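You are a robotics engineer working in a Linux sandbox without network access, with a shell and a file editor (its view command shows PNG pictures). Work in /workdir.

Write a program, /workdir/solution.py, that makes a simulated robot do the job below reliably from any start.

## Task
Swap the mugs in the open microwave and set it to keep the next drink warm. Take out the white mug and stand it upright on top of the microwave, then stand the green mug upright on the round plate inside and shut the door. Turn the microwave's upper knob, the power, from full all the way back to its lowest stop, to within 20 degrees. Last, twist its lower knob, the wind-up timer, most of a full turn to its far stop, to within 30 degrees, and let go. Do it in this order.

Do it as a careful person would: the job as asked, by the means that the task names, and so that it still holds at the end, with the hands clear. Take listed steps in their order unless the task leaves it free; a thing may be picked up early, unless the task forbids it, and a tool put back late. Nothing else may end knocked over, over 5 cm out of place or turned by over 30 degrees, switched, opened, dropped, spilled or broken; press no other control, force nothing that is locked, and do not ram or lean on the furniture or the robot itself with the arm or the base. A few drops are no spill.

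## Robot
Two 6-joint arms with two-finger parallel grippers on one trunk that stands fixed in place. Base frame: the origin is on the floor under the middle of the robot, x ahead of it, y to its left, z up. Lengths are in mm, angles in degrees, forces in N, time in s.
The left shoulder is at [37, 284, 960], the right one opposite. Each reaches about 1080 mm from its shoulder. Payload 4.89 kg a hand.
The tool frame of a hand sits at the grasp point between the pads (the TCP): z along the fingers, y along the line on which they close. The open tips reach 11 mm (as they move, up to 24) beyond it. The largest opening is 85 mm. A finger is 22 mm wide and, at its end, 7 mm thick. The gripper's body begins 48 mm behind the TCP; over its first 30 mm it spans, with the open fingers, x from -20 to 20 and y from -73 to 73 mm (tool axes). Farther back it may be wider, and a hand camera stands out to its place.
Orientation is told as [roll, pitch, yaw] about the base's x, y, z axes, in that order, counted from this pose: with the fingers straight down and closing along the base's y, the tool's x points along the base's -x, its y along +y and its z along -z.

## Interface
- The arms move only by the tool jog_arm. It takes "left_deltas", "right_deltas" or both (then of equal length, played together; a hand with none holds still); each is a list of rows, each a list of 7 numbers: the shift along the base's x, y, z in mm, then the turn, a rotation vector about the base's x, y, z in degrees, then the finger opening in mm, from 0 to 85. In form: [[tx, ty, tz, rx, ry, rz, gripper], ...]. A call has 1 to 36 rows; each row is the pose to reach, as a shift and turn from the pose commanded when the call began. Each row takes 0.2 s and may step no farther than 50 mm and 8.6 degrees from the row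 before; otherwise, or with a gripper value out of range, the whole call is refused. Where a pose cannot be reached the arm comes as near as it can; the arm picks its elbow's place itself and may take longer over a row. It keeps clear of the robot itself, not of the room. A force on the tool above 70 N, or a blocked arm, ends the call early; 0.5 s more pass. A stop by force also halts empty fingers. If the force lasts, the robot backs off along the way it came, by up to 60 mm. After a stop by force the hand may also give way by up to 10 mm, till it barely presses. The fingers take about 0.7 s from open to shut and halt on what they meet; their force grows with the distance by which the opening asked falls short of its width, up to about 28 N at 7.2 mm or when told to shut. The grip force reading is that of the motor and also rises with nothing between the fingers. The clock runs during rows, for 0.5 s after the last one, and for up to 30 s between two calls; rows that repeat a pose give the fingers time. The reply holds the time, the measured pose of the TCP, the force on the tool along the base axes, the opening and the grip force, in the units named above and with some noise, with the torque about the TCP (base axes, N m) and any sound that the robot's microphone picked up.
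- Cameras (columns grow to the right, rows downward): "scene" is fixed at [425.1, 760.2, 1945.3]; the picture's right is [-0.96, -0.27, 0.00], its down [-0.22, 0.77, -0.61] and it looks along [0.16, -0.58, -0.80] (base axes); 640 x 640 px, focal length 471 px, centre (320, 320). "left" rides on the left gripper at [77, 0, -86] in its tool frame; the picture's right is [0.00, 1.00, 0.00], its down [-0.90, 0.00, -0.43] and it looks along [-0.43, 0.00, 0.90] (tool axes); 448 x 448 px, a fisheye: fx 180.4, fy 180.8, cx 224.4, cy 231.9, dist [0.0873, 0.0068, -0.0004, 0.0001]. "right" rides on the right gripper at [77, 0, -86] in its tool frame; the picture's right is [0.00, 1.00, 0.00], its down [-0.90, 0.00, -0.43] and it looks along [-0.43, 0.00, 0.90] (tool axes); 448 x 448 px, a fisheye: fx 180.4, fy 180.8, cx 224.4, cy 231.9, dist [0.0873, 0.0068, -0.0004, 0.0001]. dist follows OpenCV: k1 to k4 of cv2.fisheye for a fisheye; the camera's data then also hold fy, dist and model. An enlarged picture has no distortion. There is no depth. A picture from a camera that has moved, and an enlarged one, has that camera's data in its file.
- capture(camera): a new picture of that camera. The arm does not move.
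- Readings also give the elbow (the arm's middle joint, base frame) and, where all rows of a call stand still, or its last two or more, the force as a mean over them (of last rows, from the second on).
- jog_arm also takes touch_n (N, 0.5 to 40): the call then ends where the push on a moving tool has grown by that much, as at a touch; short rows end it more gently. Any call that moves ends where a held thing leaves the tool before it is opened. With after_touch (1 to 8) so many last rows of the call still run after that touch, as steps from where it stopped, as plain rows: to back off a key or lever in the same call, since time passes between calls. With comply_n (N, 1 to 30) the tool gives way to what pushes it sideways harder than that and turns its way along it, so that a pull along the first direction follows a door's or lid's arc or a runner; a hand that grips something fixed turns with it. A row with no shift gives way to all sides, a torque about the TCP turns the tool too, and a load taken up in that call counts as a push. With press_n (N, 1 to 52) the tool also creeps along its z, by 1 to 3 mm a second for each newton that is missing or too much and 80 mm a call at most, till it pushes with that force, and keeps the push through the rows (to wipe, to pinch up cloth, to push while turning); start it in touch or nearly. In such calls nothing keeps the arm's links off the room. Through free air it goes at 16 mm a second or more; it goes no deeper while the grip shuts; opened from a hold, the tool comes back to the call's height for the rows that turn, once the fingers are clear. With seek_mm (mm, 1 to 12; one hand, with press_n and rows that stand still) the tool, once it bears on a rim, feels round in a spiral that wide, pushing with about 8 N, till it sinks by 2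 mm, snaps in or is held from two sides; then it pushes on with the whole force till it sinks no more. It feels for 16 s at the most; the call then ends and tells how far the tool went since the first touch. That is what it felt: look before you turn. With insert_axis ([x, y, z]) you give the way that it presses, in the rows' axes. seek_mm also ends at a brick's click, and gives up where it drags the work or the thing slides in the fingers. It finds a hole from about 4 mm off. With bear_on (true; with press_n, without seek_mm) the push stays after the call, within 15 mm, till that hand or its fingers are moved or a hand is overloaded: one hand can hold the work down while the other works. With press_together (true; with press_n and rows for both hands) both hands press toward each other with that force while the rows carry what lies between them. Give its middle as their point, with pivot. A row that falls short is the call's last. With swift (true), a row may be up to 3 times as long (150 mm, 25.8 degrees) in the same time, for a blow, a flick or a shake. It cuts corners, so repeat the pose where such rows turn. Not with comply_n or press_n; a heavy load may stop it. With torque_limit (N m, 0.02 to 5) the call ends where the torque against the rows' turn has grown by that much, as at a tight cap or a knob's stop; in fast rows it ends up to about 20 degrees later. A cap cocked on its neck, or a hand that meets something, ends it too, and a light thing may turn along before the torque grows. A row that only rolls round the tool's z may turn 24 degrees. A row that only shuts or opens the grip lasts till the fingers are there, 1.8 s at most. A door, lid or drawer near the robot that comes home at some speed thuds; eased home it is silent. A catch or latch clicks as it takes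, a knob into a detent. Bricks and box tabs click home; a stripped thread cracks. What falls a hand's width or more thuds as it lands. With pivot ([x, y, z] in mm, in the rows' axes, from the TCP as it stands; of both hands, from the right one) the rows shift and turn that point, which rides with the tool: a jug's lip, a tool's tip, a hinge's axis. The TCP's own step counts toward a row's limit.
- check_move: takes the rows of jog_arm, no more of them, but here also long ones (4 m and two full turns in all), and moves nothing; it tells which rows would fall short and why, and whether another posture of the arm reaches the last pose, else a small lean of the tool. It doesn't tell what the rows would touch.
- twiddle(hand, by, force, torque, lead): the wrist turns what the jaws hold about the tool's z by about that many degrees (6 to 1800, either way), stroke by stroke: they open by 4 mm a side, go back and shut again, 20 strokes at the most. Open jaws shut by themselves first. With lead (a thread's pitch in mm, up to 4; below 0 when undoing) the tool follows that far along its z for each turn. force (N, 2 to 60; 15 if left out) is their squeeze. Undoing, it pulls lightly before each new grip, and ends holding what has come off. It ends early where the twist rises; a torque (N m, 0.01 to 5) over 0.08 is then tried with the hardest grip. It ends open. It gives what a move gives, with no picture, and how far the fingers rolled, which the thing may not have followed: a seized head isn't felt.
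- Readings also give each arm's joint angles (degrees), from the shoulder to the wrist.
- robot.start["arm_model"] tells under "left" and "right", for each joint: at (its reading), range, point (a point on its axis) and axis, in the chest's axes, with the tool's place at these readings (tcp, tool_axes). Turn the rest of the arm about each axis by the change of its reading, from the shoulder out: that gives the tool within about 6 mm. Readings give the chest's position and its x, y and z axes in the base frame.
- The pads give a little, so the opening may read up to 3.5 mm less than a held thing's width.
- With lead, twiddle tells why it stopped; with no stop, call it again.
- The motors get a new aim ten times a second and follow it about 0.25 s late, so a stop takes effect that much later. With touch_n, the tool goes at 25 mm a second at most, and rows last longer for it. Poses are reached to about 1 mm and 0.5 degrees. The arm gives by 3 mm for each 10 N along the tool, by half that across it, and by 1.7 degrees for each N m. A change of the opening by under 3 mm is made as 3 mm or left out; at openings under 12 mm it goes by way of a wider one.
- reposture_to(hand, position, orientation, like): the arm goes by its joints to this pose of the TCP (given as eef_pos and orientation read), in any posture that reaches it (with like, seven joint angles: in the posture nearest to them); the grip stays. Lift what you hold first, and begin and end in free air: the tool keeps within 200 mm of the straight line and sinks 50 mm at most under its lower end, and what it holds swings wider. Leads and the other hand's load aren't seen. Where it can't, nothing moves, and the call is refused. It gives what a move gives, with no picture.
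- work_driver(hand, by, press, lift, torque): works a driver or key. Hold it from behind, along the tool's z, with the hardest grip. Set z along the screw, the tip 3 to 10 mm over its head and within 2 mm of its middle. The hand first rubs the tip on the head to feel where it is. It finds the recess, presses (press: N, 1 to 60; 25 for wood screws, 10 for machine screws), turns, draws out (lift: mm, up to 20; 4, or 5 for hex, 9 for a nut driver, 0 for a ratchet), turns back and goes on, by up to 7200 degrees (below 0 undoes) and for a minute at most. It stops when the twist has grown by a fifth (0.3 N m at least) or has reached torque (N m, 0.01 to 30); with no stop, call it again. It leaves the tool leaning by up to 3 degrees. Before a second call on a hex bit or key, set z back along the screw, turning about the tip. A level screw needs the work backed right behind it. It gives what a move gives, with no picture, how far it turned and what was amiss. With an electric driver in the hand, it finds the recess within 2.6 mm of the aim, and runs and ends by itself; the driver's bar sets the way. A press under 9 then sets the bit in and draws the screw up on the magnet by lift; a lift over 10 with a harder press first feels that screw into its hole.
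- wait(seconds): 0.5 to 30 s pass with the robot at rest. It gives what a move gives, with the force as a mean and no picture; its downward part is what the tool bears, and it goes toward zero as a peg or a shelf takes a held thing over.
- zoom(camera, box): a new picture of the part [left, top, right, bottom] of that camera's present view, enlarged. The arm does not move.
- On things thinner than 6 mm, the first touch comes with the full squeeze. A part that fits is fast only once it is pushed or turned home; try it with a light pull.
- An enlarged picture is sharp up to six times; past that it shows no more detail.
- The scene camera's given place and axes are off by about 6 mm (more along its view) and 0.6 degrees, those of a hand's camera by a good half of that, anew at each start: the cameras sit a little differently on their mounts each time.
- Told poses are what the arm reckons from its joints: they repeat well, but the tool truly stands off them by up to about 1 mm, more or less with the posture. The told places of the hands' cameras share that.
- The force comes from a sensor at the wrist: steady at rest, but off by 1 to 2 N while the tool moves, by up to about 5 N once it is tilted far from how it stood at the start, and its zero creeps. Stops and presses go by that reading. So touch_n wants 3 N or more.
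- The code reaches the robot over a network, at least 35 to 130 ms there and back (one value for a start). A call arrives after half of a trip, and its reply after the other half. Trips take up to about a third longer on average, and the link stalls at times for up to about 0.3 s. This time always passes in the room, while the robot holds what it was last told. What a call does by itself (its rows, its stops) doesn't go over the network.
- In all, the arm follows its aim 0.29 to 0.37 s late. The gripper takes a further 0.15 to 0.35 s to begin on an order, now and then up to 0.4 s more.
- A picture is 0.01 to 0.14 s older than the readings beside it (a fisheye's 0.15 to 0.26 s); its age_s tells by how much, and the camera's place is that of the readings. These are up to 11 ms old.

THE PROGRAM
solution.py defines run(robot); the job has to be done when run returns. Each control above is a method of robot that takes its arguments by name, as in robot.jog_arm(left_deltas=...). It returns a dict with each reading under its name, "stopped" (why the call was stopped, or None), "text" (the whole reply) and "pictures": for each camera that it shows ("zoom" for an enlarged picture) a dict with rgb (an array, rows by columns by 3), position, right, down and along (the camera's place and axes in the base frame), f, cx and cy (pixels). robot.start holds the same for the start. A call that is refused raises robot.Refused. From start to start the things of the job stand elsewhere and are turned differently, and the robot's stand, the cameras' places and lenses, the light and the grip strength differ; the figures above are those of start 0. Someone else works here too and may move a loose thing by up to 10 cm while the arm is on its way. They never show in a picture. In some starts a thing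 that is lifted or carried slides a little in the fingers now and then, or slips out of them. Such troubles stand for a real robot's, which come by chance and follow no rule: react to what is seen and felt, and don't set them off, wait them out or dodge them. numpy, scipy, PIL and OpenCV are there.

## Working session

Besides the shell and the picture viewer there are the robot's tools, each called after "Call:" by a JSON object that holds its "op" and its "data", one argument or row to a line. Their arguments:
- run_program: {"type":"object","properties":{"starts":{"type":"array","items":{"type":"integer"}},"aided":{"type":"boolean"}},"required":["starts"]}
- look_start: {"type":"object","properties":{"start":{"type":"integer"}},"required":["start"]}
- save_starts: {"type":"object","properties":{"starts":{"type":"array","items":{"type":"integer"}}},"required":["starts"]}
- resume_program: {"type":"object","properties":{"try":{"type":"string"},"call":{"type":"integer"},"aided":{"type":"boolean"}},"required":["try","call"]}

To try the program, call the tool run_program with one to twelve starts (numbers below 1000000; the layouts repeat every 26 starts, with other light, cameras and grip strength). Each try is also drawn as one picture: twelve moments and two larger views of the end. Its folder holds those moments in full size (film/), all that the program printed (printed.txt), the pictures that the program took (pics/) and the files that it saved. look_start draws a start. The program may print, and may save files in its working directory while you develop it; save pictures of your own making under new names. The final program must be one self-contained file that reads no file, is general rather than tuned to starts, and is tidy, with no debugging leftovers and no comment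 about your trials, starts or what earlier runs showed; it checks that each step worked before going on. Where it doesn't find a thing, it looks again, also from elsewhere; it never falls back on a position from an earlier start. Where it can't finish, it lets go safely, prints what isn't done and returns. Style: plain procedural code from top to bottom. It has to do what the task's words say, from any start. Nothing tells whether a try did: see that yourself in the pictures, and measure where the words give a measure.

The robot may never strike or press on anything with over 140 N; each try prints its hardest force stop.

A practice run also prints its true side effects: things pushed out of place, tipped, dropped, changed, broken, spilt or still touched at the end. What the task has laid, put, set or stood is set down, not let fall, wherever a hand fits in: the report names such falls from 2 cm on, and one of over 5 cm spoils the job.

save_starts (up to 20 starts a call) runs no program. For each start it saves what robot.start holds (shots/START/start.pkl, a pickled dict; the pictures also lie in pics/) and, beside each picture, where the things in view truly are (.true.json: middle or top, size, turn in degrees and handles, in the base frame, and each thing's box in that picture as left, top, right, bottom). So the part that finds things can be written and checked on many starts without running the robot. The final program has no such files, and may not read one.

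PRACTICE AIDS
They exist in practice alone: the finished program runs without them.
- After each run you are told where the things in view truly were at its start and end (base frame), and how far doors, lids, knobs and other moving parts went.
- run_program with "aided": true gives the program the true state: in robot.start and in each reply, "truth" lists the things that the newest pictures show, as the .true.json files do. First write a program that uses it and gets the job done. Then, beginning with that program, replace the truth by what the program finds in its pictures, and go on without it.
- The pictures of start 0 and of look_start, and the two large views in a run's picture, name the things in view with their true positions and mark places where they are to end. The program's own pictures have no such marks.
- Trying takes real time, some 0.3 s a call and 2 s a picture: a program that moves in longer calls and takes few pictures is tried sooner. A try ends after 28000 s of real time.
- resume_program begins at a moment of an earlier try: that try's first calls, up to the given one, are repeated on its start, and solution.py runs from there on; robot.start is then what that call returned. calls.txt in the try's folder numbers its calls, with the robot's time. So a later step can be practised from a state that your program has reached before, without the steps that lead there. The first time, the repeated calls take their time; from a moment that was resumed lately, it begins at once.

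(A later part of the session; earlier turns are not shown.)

```bash
cd /workdir && wc -l src/*.py && cat src/10_model.py src/20_plan.py
```

```text
  205 src/10_model.py
  234 src/20_plan.py
   81 src/25_plan2.py
  100 src/30_move.py
   71 src/40_see.py
   91 src/42_oven.py
   58 src/44_mug.py
   44 src/46_rest.py
  269 src/50_job.py
 1153 total
"""Swap the mugs in the microwave, shut its door, turn the power down and wind up the timer.

A pose is (x, y, z, yaw, pitch, roll): the TCP, the bearing of the fingers, their slope below the
horizon and the turn about them; at roll 0 the camera hangs under the hand.
The oven's frame has its origin on the counter under the middle of the opening, x pointing inward.
A mug is (x, y, z, bearing of the handle), at the middle of its foot.
"""
import itertools

import cv2
import numpy as np
from scipy.optimize import least_squares
from scipy.spatial.distance import cdist
from scipy.spatial.transform import Rotation

UP, RAISE = np.eye(3)[2], np.eye(6)[2]
SIDE = {"left": 1.0, "right": -1.0}
OTHER = {"left": "right", "right": "left"}
OPEN = 85.0

# The robot: link lengths, joint limits with a reserve, and its stand as boxes.
UPPER_ARM, FOREARM, WRIST_OFFSET, WRIST_LINK, TOOL_LENGTH = 425.0, 392.0, 134.0, 100.0, 242.0
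HOUSING, CAMERA = 77.0, np.array([77.0, 0.0, -86.0])
MOUNT_SPREAD = np.array([2.5, 2.5, 4.5, 0.2, 0.2, 0.25])
PIXELS_PER_MM, FAINT_EDGE, CLEAR_MATCH = 1.5, 0.01, 0.22
JOINT_LOW = np.array([-165, -90, 12, -60, 15, -172])
JOINT_HIGH = np.array([165, 107, 160, 270, 143, 172])
STAND = np.array([[(-200, -570, 0), (165, 570, 800)], [(-125, -30, 0), (-60, 30, 2000)]], np.float32)

# The microwave and its surroundings, in the oven's frame.
PLATE, PLATE_RADIUS, TOP = np.array([148.0, 0.0, 52.0]), 124.0, 270.0
OPENING = np.array([(1.0, -155.0, 39.5), (1.0, 155.0, 241.5)])
HINGE, DOOR_OPEN, AJAR = np.array([-32.0, 181.0, 0.0]), 100.0, 8.0
POWER_KNOB, TIMER_KNOB = np.array([-62.0, -221.0, 194.0]), np.array([-62.0, -221.0, 97.0])
LOWEST_POWER, FULL_TIME = 0.0, 300.0
ON_TOP = np.array([[(50, -225, TOP - 10), (272, 130, TOP + 10)]], np.float32)
ON_PLATE = np.array([[PLATE - (48, 48, 10), PLATE + (48, 48, 10)]], np.float32)
UNSEEN_COUNTER = np.array([[(-20, -1400, 0), (600, -277, 100)]], np.float32)
COUNTER_CELLS = np.stack(np.meshgrid(np.arange(-30, 400, 4.0), np.arange(-1000, -295, 4.0), indexing="ij"), -1)
ROOM = np.array([
    [(-4, -277, 0), (324, -155, TOP)], [(-4, 155, 0), (324, 183, TOP)],
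    [(-2, -277, 241), (324, 183, TOP)], [(-5, -277, 0), (324, 183, 40)],
    [(294, -277, 0), (324, 183, TOP)], [(-32, -277, 0), (0, -165, TOP)],
    [(-62, -241, 77), (0, -201, 214)], [(-50, -1400, -980), (600, 240, 0)],
    [(-130, -1400, -980), (0, 240, -55)], [(320, -1400, 450), (600, 300, 900)],
    [(425, -1400, 0), (600, -277, 250)]], np.float32)
DOOR = np.array([[(-2, -34, 12), (346, 0, TOP)], [(308, 0, 45), (324, 46, 235)]], np.float32)

# The mugs: the handle is a tube along these (radius, height) points.
MUG_RADIUS, MUG_HEIGHT, TUBE = 39.0, 90.0, 5.5
HANDLE = np.array([(42, 73.5), (50, 73.5), (58, 73.5), (66, 70), (71, 64), (72.5, 56), (72.5, 48),
                   (72.5, 40), (70, 32), (64, 26), (56, 22), (49, 19), (42, 17)])
MUG_ARCS = np.array([(38.5, 3, 0), (38.5, 88.7, 0), (36, 90, 0), (35, 88.5, 180), (38, 89.5, 180)])


# ---------------------------------------------------------------- geometry

def heading(degrees):
    angle = np.radians(degrees)
    return np.stack([np.cos(angle), np.sin(angle), np.zeros_like(angle)], -1)


def spin(degrees):
    return Rotation.from_euler("z", degrees, degrees=True).as_matrix()


def wrap(degrees):
    return (degrees + 180.0) % 360.0 - 180.0


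def grid(*values):
    return np.array(list(itertools.product(*values)), float).reshape(-1, len(values))


def from_oven(job, points):
    return job["oven"][:3] + np.asarray(points, float) @ spin(job["oven"][3]).T


def to_oven(job, points):
    return (points - job["oven"][:3]) @ spin(job["oven"][3])


def tool_axes(poses):
    """For each pose, the matrix whose columns are the tool's axes."""
    pitch, roll = np.radians(poses[..., 4:5]), np.radians(poses[..., 5:6])
    z = heading(poses[..., 3]) * np.cos(pitch) - UP * np.sin(pitch)
    y = heading(poses[..., 3] + 90)
    x = np.cross(y, z)
    return np.stack([x * np.cos(roll) + y * np.sin(roll), y * np.cos(roll) - x * np.sin(roll), z], -1)


def arm_spheres(job, hand, poses, axes):
    """Inverse kinematics: the room left to the joint limits, and spheres that cover the arm."""
    def dot(a, b):
        return (a * b).sum(1)

    mirror = np.array([1.0, SIDE[hand], 1.0])
    tool_x, tool_z = axes[:, :, 0] * mirror, axes[:, :, 2] * mirror
    wrist = (poses[:, :3] - job["base"][hand]) * mirror - TOOL_LENGTH * tool_z
    reach = np.hypot(wrist[:, 0], wrist[:, 1])
    swing = np.degrees(np.arctan2(wrist[:, 1], wrist[:, 0]) + np.arcsin(WRIST_OFFSET / np.maximum(reach, WRIST_OFFSET)))
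    outward, inward = heading(swing), heading(swing - 90)
    tilt = np.arctan2(-dot(tool_z, outward), -tool_z[:, 2])
    link = outward * np.cos(tilt)[:, None] - UP * np.sin(tilt)[:, None]
    end = wrist - WRIST_LINK * link - (WRIST_OFFSET - 7) * inward
    far, high = dot(end, outward), end[:, 2]
    bend = np.arccos(np.clip((far**2 + high**2 - UPPER_ARM**2 - FOREARM**2) / (2 * UPPER_ARM * FOREARM), -1, 1))
    lean = np.arctan2(far, high) - np.arctan2(FOREARM * np.sin(bend), UPPER_ARM + FOREARM * np.cos(bend))
    joints = np.degrees(np.stack([np.radians(swing), lean, bend, lean + bend - tilt,
                                  np.arccos(np.clip(dot(tool_z, inward), -1, 1)),
                                  np.arctan2(dot(np.cross(link, tool_x), tool_z), -dot(link, tool_x))], 1))
    folded = np.maximum(joints[:, 3] - 25, 95 - joints[:, 4])
    slack = np.minimum(4 * np.c_[joints - JOINT_LOW, JOINT_HIGH - joints, folded].min(1), reach - 165)
    elbow = UPPER_ARM * (outward * np.sin(lean)[:, None] + UP * np.cos(lean)[:, None])
    links = [(138 * inward, elbow + 138 * inward, 72, 7), (elbow + 7 * inward, end, 66, 10),
             (end, wrist - WRIST_LINK * link, 42, 4), (wrist - 50 * link, wrist, 42, 2),
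             (wrist - 25 * tool_z, wrist + 100 * tool_z, 40, 7)]
    centres = np.concatenate([np.linspace(a, b, count, axis=1) for a, b, _, count in links], 1)
    radii = np.concatenate([[radius] * count for _, _, radius, count in links])
    return slack, centres * mirror + job["base"][hand], radii


def robot_gap(job, hand, centres, radii):
    """Distance from an arm's spheres to the stand and to the other arm where that is parked."""
    parked = job["parking"][OTHER[hand]][None]
    _, others, sizes = arm_spheres(job, OTHER[hand], parked, tool_axes(parked))
    others = np.vstack([others[0], job["base"][OTHER[hand]], parked[0, :3] - 50 * tool_axes(parked)[0, :, 2]])
    apart = cdist(centres[:, 7:].reshape(-1, 3), others) - np.r_[sizes, HOUSING, 100] - 10
    return (np.minimum(apart.min(1).reshape(centres[:, 7:, 0].shape), box_gap(centres[:, 7:], STAND)) - radii[7:]).min(1)


def hand_boxes(opening):
    """One half (y > 0) of the gripper with its camera, as boxes in the tool frame."""
    pad, tip = opening / 2, 24 - 13 * (opening / OPEN) ** 2
    return np.array([[(-11, pad, tip - 38), (11, pad + 14, tip)],
                     [(-19, max(pad - 2.5, 0), -95), (19, max(pad + 32.5, 58), tip - 40)],
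                     [(-19, 25, -70), (19, 40, -43)], [(-20, 0, -65), (20, 40, -48)],
                     [(-28, 0, -80), (28, 30, -65)], [(-38, 0, -140), (38, 20, -80)],
                     [(66, 0, -112), (97, 13, -83)], [(-53, 0, -119), (-28, 18, -81)]], np.float32)


def mug_spheres(mug):
    """Small spheres that cover a mug's wall and handle."""
    rings = [heading(np.arange(0, 360, 15.0)) * (MUG_RADIUS - 2) + UP * z for z in (2, 30, 50, 70, 88)]
    handle = heading(mug[3]) * HANDLE[:, :1] + UP * HANDLE[:, 1:]
    return mug[:3] + np.concatenate(rings + [handle]), np.r_[np.full(120, 2.0), np.full(len(HANDLE), TUBE)]


def box_gap(points, boxes):
    """Signed distance from each point to the nearest box."""
    x, y, z = np.ascontiguousarray(np.moveaxis(points, -1, 0), np.float32)
    gap = np.full(x.shape, 1e4, np.float32)
    for low, high in boxes:
        a, b, c = [np.maximum(low[i] - v, v - high[i]) for i, v in enumerate((x, y, z))]
        inside = np.minimum(np.maximum(np.maximum(a, b), c), 0)
        gap = np.minimum(gap, inside + np.sqrt(np.maximum(a, 0)**2 + np.maximum(b, 0)**2 + np.maximum(c, 0)**2))
    return gap


def post_gap(points, foot, radius, height):
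    return np.maximum(np.hypot(points[..., 0] - foot[0], points[..., 1] - foot[1]) - radius,
                      np.maximum(points[..., 2] - foot[2] - height, foot[2] - points[..., 2]))


def room_gap(job, points, door):
    """Distance from points (poses x points x 3) to the furniture, the door and the clutter."""
    local = to_oven(job, points)
    angle = np.reshape(door, (-1, 1))
    on_door = np.stack([((local - HINGE) * way).sum(-1) for way in (heading(-90 - angle), heading(180 - angle), UP)], -1)
    return np.minimum.reduce([box_gap(local, ROOM), box_gap(local, job["clutter"]), box_gap(on_door, DOOR),
                              post_gap(local, PLATE * [1, 1, 0], PLATE_RADIUS, PLATE[2])])


def hand_to_mug_gap(poses, axes, mug, opening=OPEN):
    centres, radii = mug_spheres(mug)
    local = (centres - poses[:, None, :3]) @ axes
    local[..., 1] = np.abs(local[..., 1])
    return (box_gap(local, hand_boxes(opening)) - radii).min(1)


def clearance(job, hand, poses, mugs=None, load=None, opening=OPEN, door=None):
    """For each pose, the room that arm, hand and load have. Close passes by a mug count for more than they are."""
    door = job["door"] if door is None else door
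    axes = tool_axes(poses)
    slack, centres, radii = arm_spheres(job, hand, poses, axes)
    corners = np.concatenate([grid((low[0], high[0]), (-high[1], high[1]), (low[2], high[2]))
                              for low, high in hand_boxes(opening)[[0, 1, 5, 6, 7]]])
    if load is not None:
        corners = np.concatenate([corners, load])
    tool = poses[:, None, :3] + corners @ axes.transpose(0, 2, 1)
    padding = np.r_[np.zeros(40), np.full(len(corners) - 40, 3.0)]
    gaps = [slack, (room_gap(job, centres, door) - radii).min(1), (room_gap(job, tool, door) + padding).min(1),
            robot_gap(job, hand, centres, radii)]
    for mug in (job["mugs"] if mugs is None else mugs).values():
        gaps.append((post_gap(centres, mug, MUG_RADIUS + 25, MUG_HEIGHT) - radii)[:, :-2].min(1))
        near = np.linalg.norm(poses[:, :3] - mug[:3], axis=1) < 300
        gap = np.full(len(poses), 1e4)
        if near.any():
            gap[near] = hand_to_mug_gap(poses[near], axes[near], mug, opening)
        if load is not None:
            gap = np.minimum(gap, post_gap(tool[:, 40:], mug, 2 * MUG_RADIUS, MUG_HEIGHT).min(1))
        gaps.append(gap + np.minimum(2 * gap, 7))
    return np.minimum.reduce(gaps)


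# ---------------------------------------------------------------- planning

def step_size(change):
    """One length for shifts and turns together."""
    return np.maximum(np.linalg.norm(change[..., :3], axis=-1), 6 * np.linalg.norm(change[..., 3:], axis=-1))


def densify(path, spacing):
    parts = [np.linspace(a, b, int(step_size(b - a) / spacing) + 2)[1:] for a, b in zip(path, path[1:])]
    return np.concatenate([path[:1]] + parts)


def free_route(job, hand, start, goal, **scene):
    """A way with room to spare between two poses, by trees grown from both ends; None if there is none."""
    ends = clearance(job, hand, np.array([start, goal]), **scene)

    def advance(a, b, wanted):
        poses = densify(np.array([a, b]), 14)
        needed = np.minimum(ends[0] - 2 + step_size(poses - start) / 10, ends[1] - 2 + step_size(poses - goal) / 10)
        blocked = np.nonzero(clearance(job, hand, poses, **scene) < np.minimum(needed, wanted))[0]
        return poses[max(blocked[0] - 2, 0)] if len(blocked) else b

    random = np.random.default_rng(0)
    spread = np.array([130, 130, 130, 20, 15, 0] if scene.get("load") is None else [110, 110, 25, 20, 0, 0])
    trees, target = [[start[None]], [goal[None]]], goal
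    for count in range(400):
        wanted = 30 if count < 150 else 14
        for tree in trees[::-1] if count % 2 else trees:
            branch = tree[step_size(np.array([branch[-1] for branch in tree]) - target).argmin()]
            target = advance(branch[-1], target, wanted)
            tree.append(np.vstack([branch, target]))
        if np.array_equal(trees[0][-1][-1], trees[1][-1][-1]):
            break
        target = start + (goal - start) * random.uniform() + random.normal(size=6) * spread * random.uniform(0.2, 1.6)
    else:
        return None
    route = np.concatenate([trees[0][-1], trees[1][-1][-2::-1]])
    for _ in range(2):
        stops = densify(route[::-1], 70)
        kept = [0]
        while kept[-1] < len(stops) - 1:
            ahead = range(len(stops) - 1, kept[-1], -1)
            kept.append(next((i for i in ahead if np.array_equal(advance(stops[kept[-1]], stops[i], wanted), stops[i])), ahead[-1]))
        route = stops[kept]
    return route


def way_out(job, hand, pose, **scene):
    """The roomiest way back from a tight pose into free air, found by a beam search, and its least clearance."""
    tilts = (0,) if scene.get("load") is not None else (-1, 0, 1)
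    moves = grid((-3, 0, 3), (-4, -2, 0, 2), (-1.5, 0, 1.5), tilts)
    effort = 0.02 * np.abs(moves / [3, 4, 1.5, 1]).sum(1)
    paths, costs, least = pose[None, None], np.zeros(1), np.full(1, np.inf)
    hopeless = min(clearance(job, hand, pose[None], **scene)[0] - 3, 0)
    for _ in range(50):
        last = paths[:, -1]
        shifts = np.c_[moves[:, 1], moves[:, 0], np.full(len(moves), -8)] @ tool_axes(last).transpose(0, 2, 1)
        turns = np.broadcast_to(np.c_[moves[:, 2:], np.zeros(len(moves))], shifts.shape)
        options = (last[:, None] + np.concatenate([shifts, turns], 2)).reshape(-1, 6)
        parent = np.repeat(np.arange(len(last)), len(moves))
        gap = clearance(job, hand, options, **scene)
        total = costs[parent] + np.exp(-np.minimum(gap, 40) / 5) * 20 - 0.02 * np.minimum(gap, 40) + np.tile(effort, len(last))
        order = np.argsort(total)
        _, first = np.unique(np.round(options[order] / [9, 6, 3, 3, 2, 1]), axis=0, return_index=True)
        keep = order[np.sort(first)[:4]]
        paths = np.concatenate([paths[parent[keep]], options[keep, None]], 1)
        costs, least = total[keep], np.minimum(least[parent[keep]], gap[keep])
        if gap[keep[0]] >= 30 or least[0] < hopeless:
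            break
    return paths[0], least[0]


def hold_poses(foot, holds):
    """Tool poses for holds (yaw, pitch, height, how far the TCP stays short of the axis) on a mug standing at foot."""
    return np.c_[foot - heading(holds[:, 0]) * holds[:, 3:4] + UP * holds[:, 2:3], holds[:, :2], np.zeros(len(holds))]


def load_points(mug, pose):
    """The outline of a held mug in the tool frame."""
    rings = [heading(np.arange(0, 360, 30.0)) * (MUG_RADIUS + 3) + UP * z for z in (0, MUG_HEIGHT)]
    handle = heading(mug[3]) * 2 * MUG_RADIUS + UP * np.array([[20], [80]])
    return (mug[:3] + np.concatenate(rings + [handle]) - pose[:3]) @ tool_axes(pose)


def firmness(holds):
    """How far the pads reach down the mug's wall."""
    return MUG_HEIGHT - holds[:, 2] + 11 / np.cos(np.radians(np.minimum(holds[:, 1], 45)))


def other_mugs(job, name):
    return {key: mug for key, mug in job["mugs"].items() if key != name}


def rank_holds(job, hand, name, holds):
    """The holds that fit on the mug where it stands, with a merit for each."""
    mug = job["mugs"][name]
    poses = hold_poses(mug[:3], holds)
    room = clearance(job, hand, poses, mugs=other_mugs(job, name))
    holds, poses, room = holds[room > 2], poses[room > 2], room[room > 2]
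    axes = tool_axes(poses)
    handle = heading(mug[3]) * HANDLE[:, :1] + UP * HANDLE[:, 1:] + mug[:3]
    snug = np.full(len(poses), 10.0)
    for back in range(0, 61, 10):
        local = (handle - poses[:, None, :3]) @ axes + [0, 0, back]
        local[..., 1] = np.abs(local[..., 1])
        snug = np.minimum(snug, box_gap(local, hand_boxes(OPEN)).min(1) - TUBE)
    keep = (snug > 1.5) & (hand_to_mug_gap(poses, axes, mug) > 1.5)
    merit = (10 * np.log(np.minimum(firmness(holds), 36)) + 5 * np.log(np.maximum(snug, 1))
             + 8 * np.log(np.minimum(room, 20)) - 0.4 * holds[:, 3])
    return holds[keep], merit[keep]


def rank_moves(job, hand, name, holds, spots, yaws, worth):
    """The best few ways to take the mug by one of the holds and stand it on one of the spots (x, y, z, cost).

    worth rates each spot for each bearing of the handle. Each way comes as a plan that still lacks its paths.
    """
    mug = job["mugs"][name]
    holds, merit = rank_holds(job, hand, name, holds)
    if not len(holds):
        return
    index, yaw = np.repeat(np.arange(len(spots)), len(yaws)), np.tile(yaws, len(spots))
    kinds, kind = np.unique(holds[:, 1:], axis=0, return_inverse=True)
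    fits = []
    for rest in kinds:
        poses = hold_poses(spots[index, :3], np.c_[yaw, np.tile(rest, (len(yaw), 1))])
        room = clearance(job, hand, poses + RAISE, mugs=other_mugs(job, name))
        fits.append(np.where(room > 3, 8 * np.log(np.clip(room, 1, 20)) - spots[index, 3], -np.inf))
    turn = yaw - holds[:, :1]
    ends = np.array(fits)[kind.ravel()] - 0.02 * np.abs(turn) + worth[index, np.round(mug[3] + turn).astype(int) % 360]
    merit = merit + ends.max(1)
    order = np.argsort(-merit)[:np.isfinite(merit).sum()]
    _, distinct = np.unique(np.round(holds[order, :3] / [12, 5, 10]), axis=0, return_index=True)
    for i in order[np.sort(distinct)[:12]]:
        j = ends[i].argmax()
        placed = np.r_[spots[index[j], :3], mug[3] + turn[i, j]]
        first, last = hold_poses(np.array([mug[:3], placed[:3]]), np.array([holds[i], np.r_[yaw[j], holds[i, 1:]]]))
        reach, room = way_out(job, hand, first)
        if room > 2 and way_out(job, hand, last, mugs={**job["mugs"], name: placed})[1] > 2:
            yield {"hand": hand, "hold": holds[i], "load": load_points(mug, first), "reach": reach[::-1],
                   "placed": placed, "last": last}


def plan_carry(job, hand, name, holds, spots, yaws, worth=None):
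    """Plan to lift the mug, carry it through free air and lower it; None if nothing fits."""
    mug = job["mugs"][name]
    rise = spots[0, 2] + 10 - mug[2] if to_oven(job, mug[:3])[2] < 10 else 1.5
    for plan in rank_moves(job, hand, name, holds, spots, yaws, np.zeros((len(spots), 360)) if worth is None else worth):
        scene = {"mugs": other_mugs(job, name), "load": plan["load"]}
        lift = way_out(job, hand, plan["reach"][-1] + rise * RAISE, **scene)[0]
        lift = densify(np.vstack([plan["reach"][-1] + 1.5 * RAISE, lift]), 9)
        lower = way_out(job, hand, plan["last"] + 5 * RAISE, **scene)[0][::-1]
        if clearance(job, hand, np.vstack([lift, lower]), **scene).min() > 2:
            carry = free_route(job, hand, lift[-1], lower[0], **scene)
            if carry is not None:
                return {**plan, "lift": lift, "carry": carry, "lower": lower}
    return None


def plan_shift(job, hand, name, holds, spots, yaws, worth):
    """Plan to move and turn a mug just clear of the surface that it stands on; None if nothing fits."""
    for plan in rank_moves(job, hand, name, holds, spots, yaws, worth):
        first, last = plan["reach"][-1], plan["last"]
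        for lag in (0.5, 0.2, 0.0):
            middle = first + (last - first) * [0.5, 0.5, 0.5, lag, 0, 0]
            path = densify(np.array([first, middle, last]), 8) + 4 * RAISE
            if clearance(job, hand, path, mugs=other_mugs(job, name), load=plan["load"]).min() > 2.5:
                return {**plan, "lift": path[:1], "carry": path[:1], "lower": path}
    return None


def oven_spots(job, xs, ys, z, middle, cost):
    local = grid(xs, ys, [z])
    return np.c_[from_oven(job, local), cost * np.hypot(*(local[:, :2] - middle).T)]


def hook_holds(job, name, span):
    """Holds with one finger through the handle, flat enough to pass the oven's opening."""
    yaws = wrap(job["mugs"][name][3] - job["oven"][3] + np.outer([-1, 1], (82, 86, 90, 94, 98, 102, 106)).ravel())
    return grid(job["oven"][3] + yaws[np.abs(yaws) <= span], (19, 22, 24, 26, 28), (42, 44, 46, 48), (1,))


def pinch_holds(yaws):
    """Firm holds on the wall alone, flat enough to pass the oven's opening."""
    holds = grid(yaws, (10, 13, 16, 19, 22, 25, 28, 31), (49, 56, 62, 68, 74, 78, 81, 84), (1,))
    return holds[firmness(holds) >= 17.5]


def handiness(job, hand, spots):
    """For each spot and each bearing of the handle, how well a mug there could be hooked by that hand."""
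    yaws = job["oven"][3] + np.arange(-60, 61, 4.0)
    poses = hold_poses(np.repeat(spots[:, :3], len(yaws), axis=0), np.tile(grid(yaws, [25], [44], [1]), (len(spots), 1)))
    before = poses - np.c_[60 * tool_axes(poses)[:, :, 2], np.zeros((len(poses), 3))]
    room = np.minimum(*[clearance(job, hand, each, mugs={}) for each in (poses, before)]).reshape(len(spots), 1, -1)
    amiss = np.abs(np.abs(wrap(np.arange(360)[:, None] - yaws)) - 92)
    return (np.where(room > 5, 8 * np.log(np.clip(room, 1, 20)), -100) - 0.6 * amiss).max(2)


def plan_white(job, hand, patient):
    """From the oven to its top, hooked by the handle; where that does not fit yet, a shift on the plate first."""
    yaws = job["oven"][3] + np.arange(-52, 53, 4.0)
    top = oven_spots(job, (70, 95, 125, 160), (-150, -100, -47, 0, 50), TOP, (160, -47), 0.04)
    plan = plan_carry(job, hand, "white", hook_holds(job, "white", 52), top, yaws[1::3])
    if plan is not None and clearance(job, hand, plan["reach"]).min() >= 4.5:
        return plan
    if not patient:
        plan = plan or plan_carry(job, hand, "white", pinch_holds(yaws), top, yaws[1::3])
        if plan is not None:
            return plan
    light = grid(np.arange(yaws[0], yaws[-1], 2), (8, 10, 12, 14, 16, 19, 22, 25, 28), (62, 74, 81, 84, 87, 90, 93), (2, 9, 15))
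    front = oven_spots(job, (76, 96), (-30, 0, 30), PLATE[2], (76, 0), 0.03)
    return plan_shift(job, hand, "white", light, front, yaws, handiness(job, hand, front)) or plan


def plan_green(job, hand, patient):
    """From the counter onto the plate, hooked by the handle; where that does not fit yet, to a handier place first."""
    around = job["oven"][3] + np.arange(-100, 101, 5.0)
    plate = oven_spots(job, (118, 133, 148), (-25, 0, 25), PLATE[2], PLATE[:2], 0.12)
    plan = plan_carry(job, hand, "green", hook_holds(job, "green", 100), plate, around[13:28])
    if plan is not None and clearance(job, hand, plan["reach"]).min() >= 4.5:
        return plan
    if not patient:
        plan = plan or plan_carry(job, hand, "green", pinch_holds(around), plate, around[13:28])
        if plan is not None:
            return plan
    spots = oven_spots(job, (15, 30), (-390, -430, -470, -510), 0, (30, -400), 0.02)
    spots = spots[box_gap(to_oven(job, spots[:, :3]), job["clutter"]) > 90]
    steep = grid(around[::2], (30, 40, 50, 60, 70), (62, 70, 78, 84), (1,))
    helpers = sorted(job["mounts"], key=lambda arm: np.linalg.norm(job["base"][arm] - job["mugs"]["green"][:3]))
    for helper, planner in itertools.product(helpers if len(spots) else [], (plan_shift, plan_carry)):
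        staging = planner(job, helper, "green", steep, spots, around[::2], handiness(job, hand, spots))
        if staging is not None:
            return staging
    return plan
```

```bash
cd /workdir && cat src/25_plan2.py src/30_move.py
```

```text
def door_point(job, angle, along, out, height):
    """Points that ride with the door: along it from the hinge and out from its outer face."""
    return from_oven(job, HINGE + heading(-90 - angle) * along + heading(180 - angle) * np.reshape(out, (-1, 1)) + UP * height)


def tip_poses(points, yaw, pitch, roll=0.0):
    """Poses that put the tips of the shut fingers at the points."""
    poses = np.column_stack(np.broadcast_arrays(*np.transpose(points), yaw, pitch, roll))
    poses[:, :3] -= 24 * tool_axes(poses)[:, :, 2]
    return poses


def plan_swing(job, hand):
    """The arc on which the fingers, behind the door's top edge, push it furthest, and the door's angle after it.

    The arc begins above the door. It ends short where the door would meet the arm or its shoulder.
    """
    angles = np.r_[job["door"], job["door"], np.arange(job["door"] - 2, AJAR - 1, -2)]
    yaws = np.arange(-90, 151, 15.0)
    yaw, angle = np.repeat(yaws, len(angles)), np.tile(angles, len(yaws))
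    best, best_merit = (None, job["door"]), 0.0
    for along, pitch in grid((170, 210, 250, 280), (85, 70, 52, 38)):
        lean = np.maximum(np.cos(np.radians(180 - angle - yaw)), 0) / np.tan(np.radians(pitch))
        out = (13 + 25 * lean).reshape(len(yaws), -1)
        out[:, :2] = np.maximum(out[:, :2], 48)
        arcs = tip_poses(door_point(job, angle, along, out, TOP - 22), job["oven"][3] + yaw, pitch)
        arcs[::len(angles), 2] += 50
        slack, centres, radii = arm_spheres(job, hand, arcs, tool_axes(arcs))
        housing = job["base"][hand] + (centres[:, :1] - job["base"][hand]) * np.array([[0.13], [0.55]])
        room = np.minimum.reduce([slack, (room_gap(job, centres, angle) - radii).min(1),
                                  2 * (room_gap(job, housing, angle) - HOUSING).min(1),
                                  2 * clearance(job, hand, arcs, opening=0.0, door=0.0)])
        room = np.minimum.accumulate(room.reshape(len(yaws), -1), axis=1)
        last = np.maximum((room > 6).sum(1) - 1, 0)
        merit = (last > 1) * (30 * last + np.minimum(room[np.arange(len(yaws)), last], 45) + 0.04 * along + 0.2 * pitch - 0.03 * np.abs(yaws))
        i = merit.argmax()
        if merit[i] > best_merit:
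            best, best_merit = (arcs.reshape(len(yaws), -1, 6)[i, :last[i] + 1], angles[last[i]]), merit[i]
    return best


def arm_room(job, hand, poses):
    """The least room that the arm, without its hand, has in these poses."""
    slack, centres, radii = arm_spheres(job, hand, poses, tool_axes(poses))
    return min(3 * slack.min(), (room_gap(job, centres, job["door"]) - radii).min(), robot_gap(job, hand, centres, radii).min())


def plan_latch(job):
    """The hand, and its poses before, near and at the door's shut place, for the push above the door's handle."""
    options = []
    for hand, (yaw, pitch) in itertools.product(SIDE, grid((0, -20, 20), (35, 55))):
        out = 11 * np.sin(np.radians(pitch)) + np.array([30 + 6 * job["door"], 20, 0])
        poses = tip_poses(door_point(job, 0.0, 312, out, TOP - 17), job["oven"][3] + yaw, pitch)
        options.append((min(arm_room(job, hand, poses), 40) - 0.2 * abs(yaw) - 0.2 * pitch + (hand == job["hand"]), hand, poses))
    return max(options, key=lambda option: option[0])[1:]


def knob_poses(job, knob, depth, roll):
    """Level poses on a knob's axis, with the fingertips so deep past the front of its blade."""
    depth, roll = np.broadcast_arrays(np.atleast_1d(depth), roll)
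    return tip_poses(from_oven(job, knob + depth[:, None] * [1.0, 0, 0]), job["oven"][3], 0.0, roll)


def knob_hand(job, knob):
    """Of the hands with a calibrated camera, the one with the most room to work the knob."""
    poses = knob_poses(job, knob, -5, np.linspace(-150, 150, 11))
    return max(job["mounts"], key=lambda hand: min(arm_room(job, hand, poses), 20) + (hand == "right"))


def vantages(job, hand, target, distance, yaw, pitch, roll=0.0):
    """Free poses from which the camera sees the target, the nearest to the wished one first."""
    offsets = np.random.default_rng(0).normal(size=(500, 5)) * np.linspace(0, 2.5, 500)[:, None]
    offsets = offsets[np.argsort(np.linalg.norm(offsets, axis=1))]
    wishes = np.array([job["oven"][3] + yaw, pitch, roll, distance, 12]) + offsets * [12, 8, 8, distance / 8, 8]
    poses = np.c_[np.zeros((len(wishes), 3)), wishes[:, :3]]
    aside = np.radians(np.clip(wishes[:, 4:], -15, 28))
    sight = (tool_axes(poses) @ np.c_[-np.sin(aside), 0 * aside, np.cos(aside)][..., None])[..., 0]
    eye = target - sight * wishes[:, 3:4]
    poses[:, :3] = eye - tool_axes(poses) @ CAMERA
    unhidden = room_gap({**job, "clutter": []}, np.linspace(eye, target - 70 * sight, 25, axis=1), job["door"]).min(1) > 25
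    return poses[unhidden & (clearance(job, hand, poses) > 32)]
# ---------------------------------------------------------------- moving

class Trouble(Exception):
    """The job cannot go on."""


def measured(job, hand):
    """The place and the axes of the tool, as last read."""
    turn = Rotation.from_euler("xyz", job["reading"][hand + "_orientation"], degrees=True)
    return np.array(job["reading"][hand + "_eef_pos"]), turn.as_matrix() * [-1, 1, -1]


def jog(robot, job, hand, poses, **limits):
    """Take the hand through the poses, one row each. Returns whether it arrived at the last."""
    poses = densify(np.vstack([job["pose"][hand], poses]), 43)[1:]
    for first in range(0, len(poses), 36):
        part = poses[first:first + 36]
        position, axes = measured(job, hand)
        turns = Rotation.from_matrix(tool_axes(part) @ axes.T).as_rotvec(degrees=True)
        rows = np.c_[part[:, :3] - position, turns, np.full(len(part), job["opening"][hand])]
        job["reading"] = robot.jog_arm(**{hand + "_deltas": rows.tolist()}, **limits)
        position, axes = measured(job, hand)
        passed = densify(np.vstack([job["pose"][hand], part]), 2)
        miss = np.linalg.norm(passed[:, :3] - position, axis=1) + 100 * np.linalg.norm(tool_axes(passed) - axes, axis=(1, 2))
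        if job["reading"]["stopped"] or miss[-1] > 15:
            job["pose"][hand] = np.r_[position, passed[miss.argmin(), 3:]]
            return False
        job["pose"][hand] = part[-1]
    return True


def glide(robot, job, hand, stops, pace=38.0, **limits):
    """Move in straight lines from stop to stop, easing in and out of each. The pace is the longest row."""
    stops = densify(np.vstack([job["pose"][hand], stops]), 22 * pace)
    batch = np.empty((0, 6))
    for a, b in zip(stops, stops[1:]):
        share = np.linspace(0, 1, int(1.5 * step_size(b - a) / pace) + 3)[1:, None]
        rows = a + (b - a) * share**2 * (3 - 2 * share)
        if len(batch) + len(rows) > 36:
            if not jog(robot, job, hand, batch, **limits):
                return False
            batch = batch[:0]
        batch = np.vstack([batch, rows])
    return jog(robot, job, hand, batch, **limits)


def set_fingers(robot, job, hand, opening):
    """Open or shut the fingers where the hand is. Returns the width that they reach."""
    job["opening"][hand] = float(opening)
    job["reading"] = robot.jog_arm(**{hand + "_deltas": [[0, 0, 0, 0, 0, 0, float(opening)]] * 5})
    return job["reading"][hand + "_gripper_width"]


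def set_down(robot, job, hand, path):
    """Lower the load along the path and on down. Returns whether something then bears it."""
    path = np.vstack([path, path[-1] - np.arange(1.5, 15, 1.5)[:, None] * RAISE])
    job["reading"] = robot.wait(seconds=0.6)
    carrying = job["reading"][hand + "_contact_force"][2]
    for _ in range(6):
        ahead = path[step_size(path - job["pose"][hand]).argmin() + 1:]
        at_end = not len(ahead) or jog(robot, job, hand, ahead, touch_n=5)
        jog(robot, job, hand, job["pose"][hand] - np.full((4, 1), 1.2) * RAISE)
        if job["reading"][hand + "_contact_force"][2] - carrying > 2.5:
            return True
        if at_end:
            break
    return False


def leave(robot, job, hand):
    """Bring the empty hand out of a tight place."""
    room = clearance(job, hand, job["pose"][hand][None], opening=job["opening"][hand])[0]
    if room < 22:
        path, least = way_out(job, hand, job["pose"][hand], opening=job["opening"][hand])
        if least >= min(room - 3, 0):
            jog(robot, job, hand, path[1:])


def travel(robot, job, hand, goals):
    """Take the empty hand, by a free route, to the first of the poses that it can get to."""
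    for goal in np.resize(goals, (4, 6)):
        leave(robot, job, hand)
        route = free_route(job, hand, job["pose"][hand], goal, opening=job["opening"][hand])
        if route is not None and glide(robot, job, hand, route[1:]):
            return
    raise Trouble(f"the {hand} arm cannot get where it is needed")


def park(robot, job, hand):
    if step_size(job["parking"][hand] - job["pose"][hand]) > 1:
        travel(robot, job, hand, job["parking"][hand])


def take_turn(robot, job, hand, opening=OPEN):
    """Get the other arm out of the way, and this hand's fingers ready where they can meet nothing."""
    park(robot, job, OTHER[hand])
    if job["opening"][hand] != opening:
        if clearance(job, hand, job["pose"][hand][None], opening=0.0)[0] < 30:
            park(robot, job, hand)
        set_fingers(robot, job, hand, opening)
```

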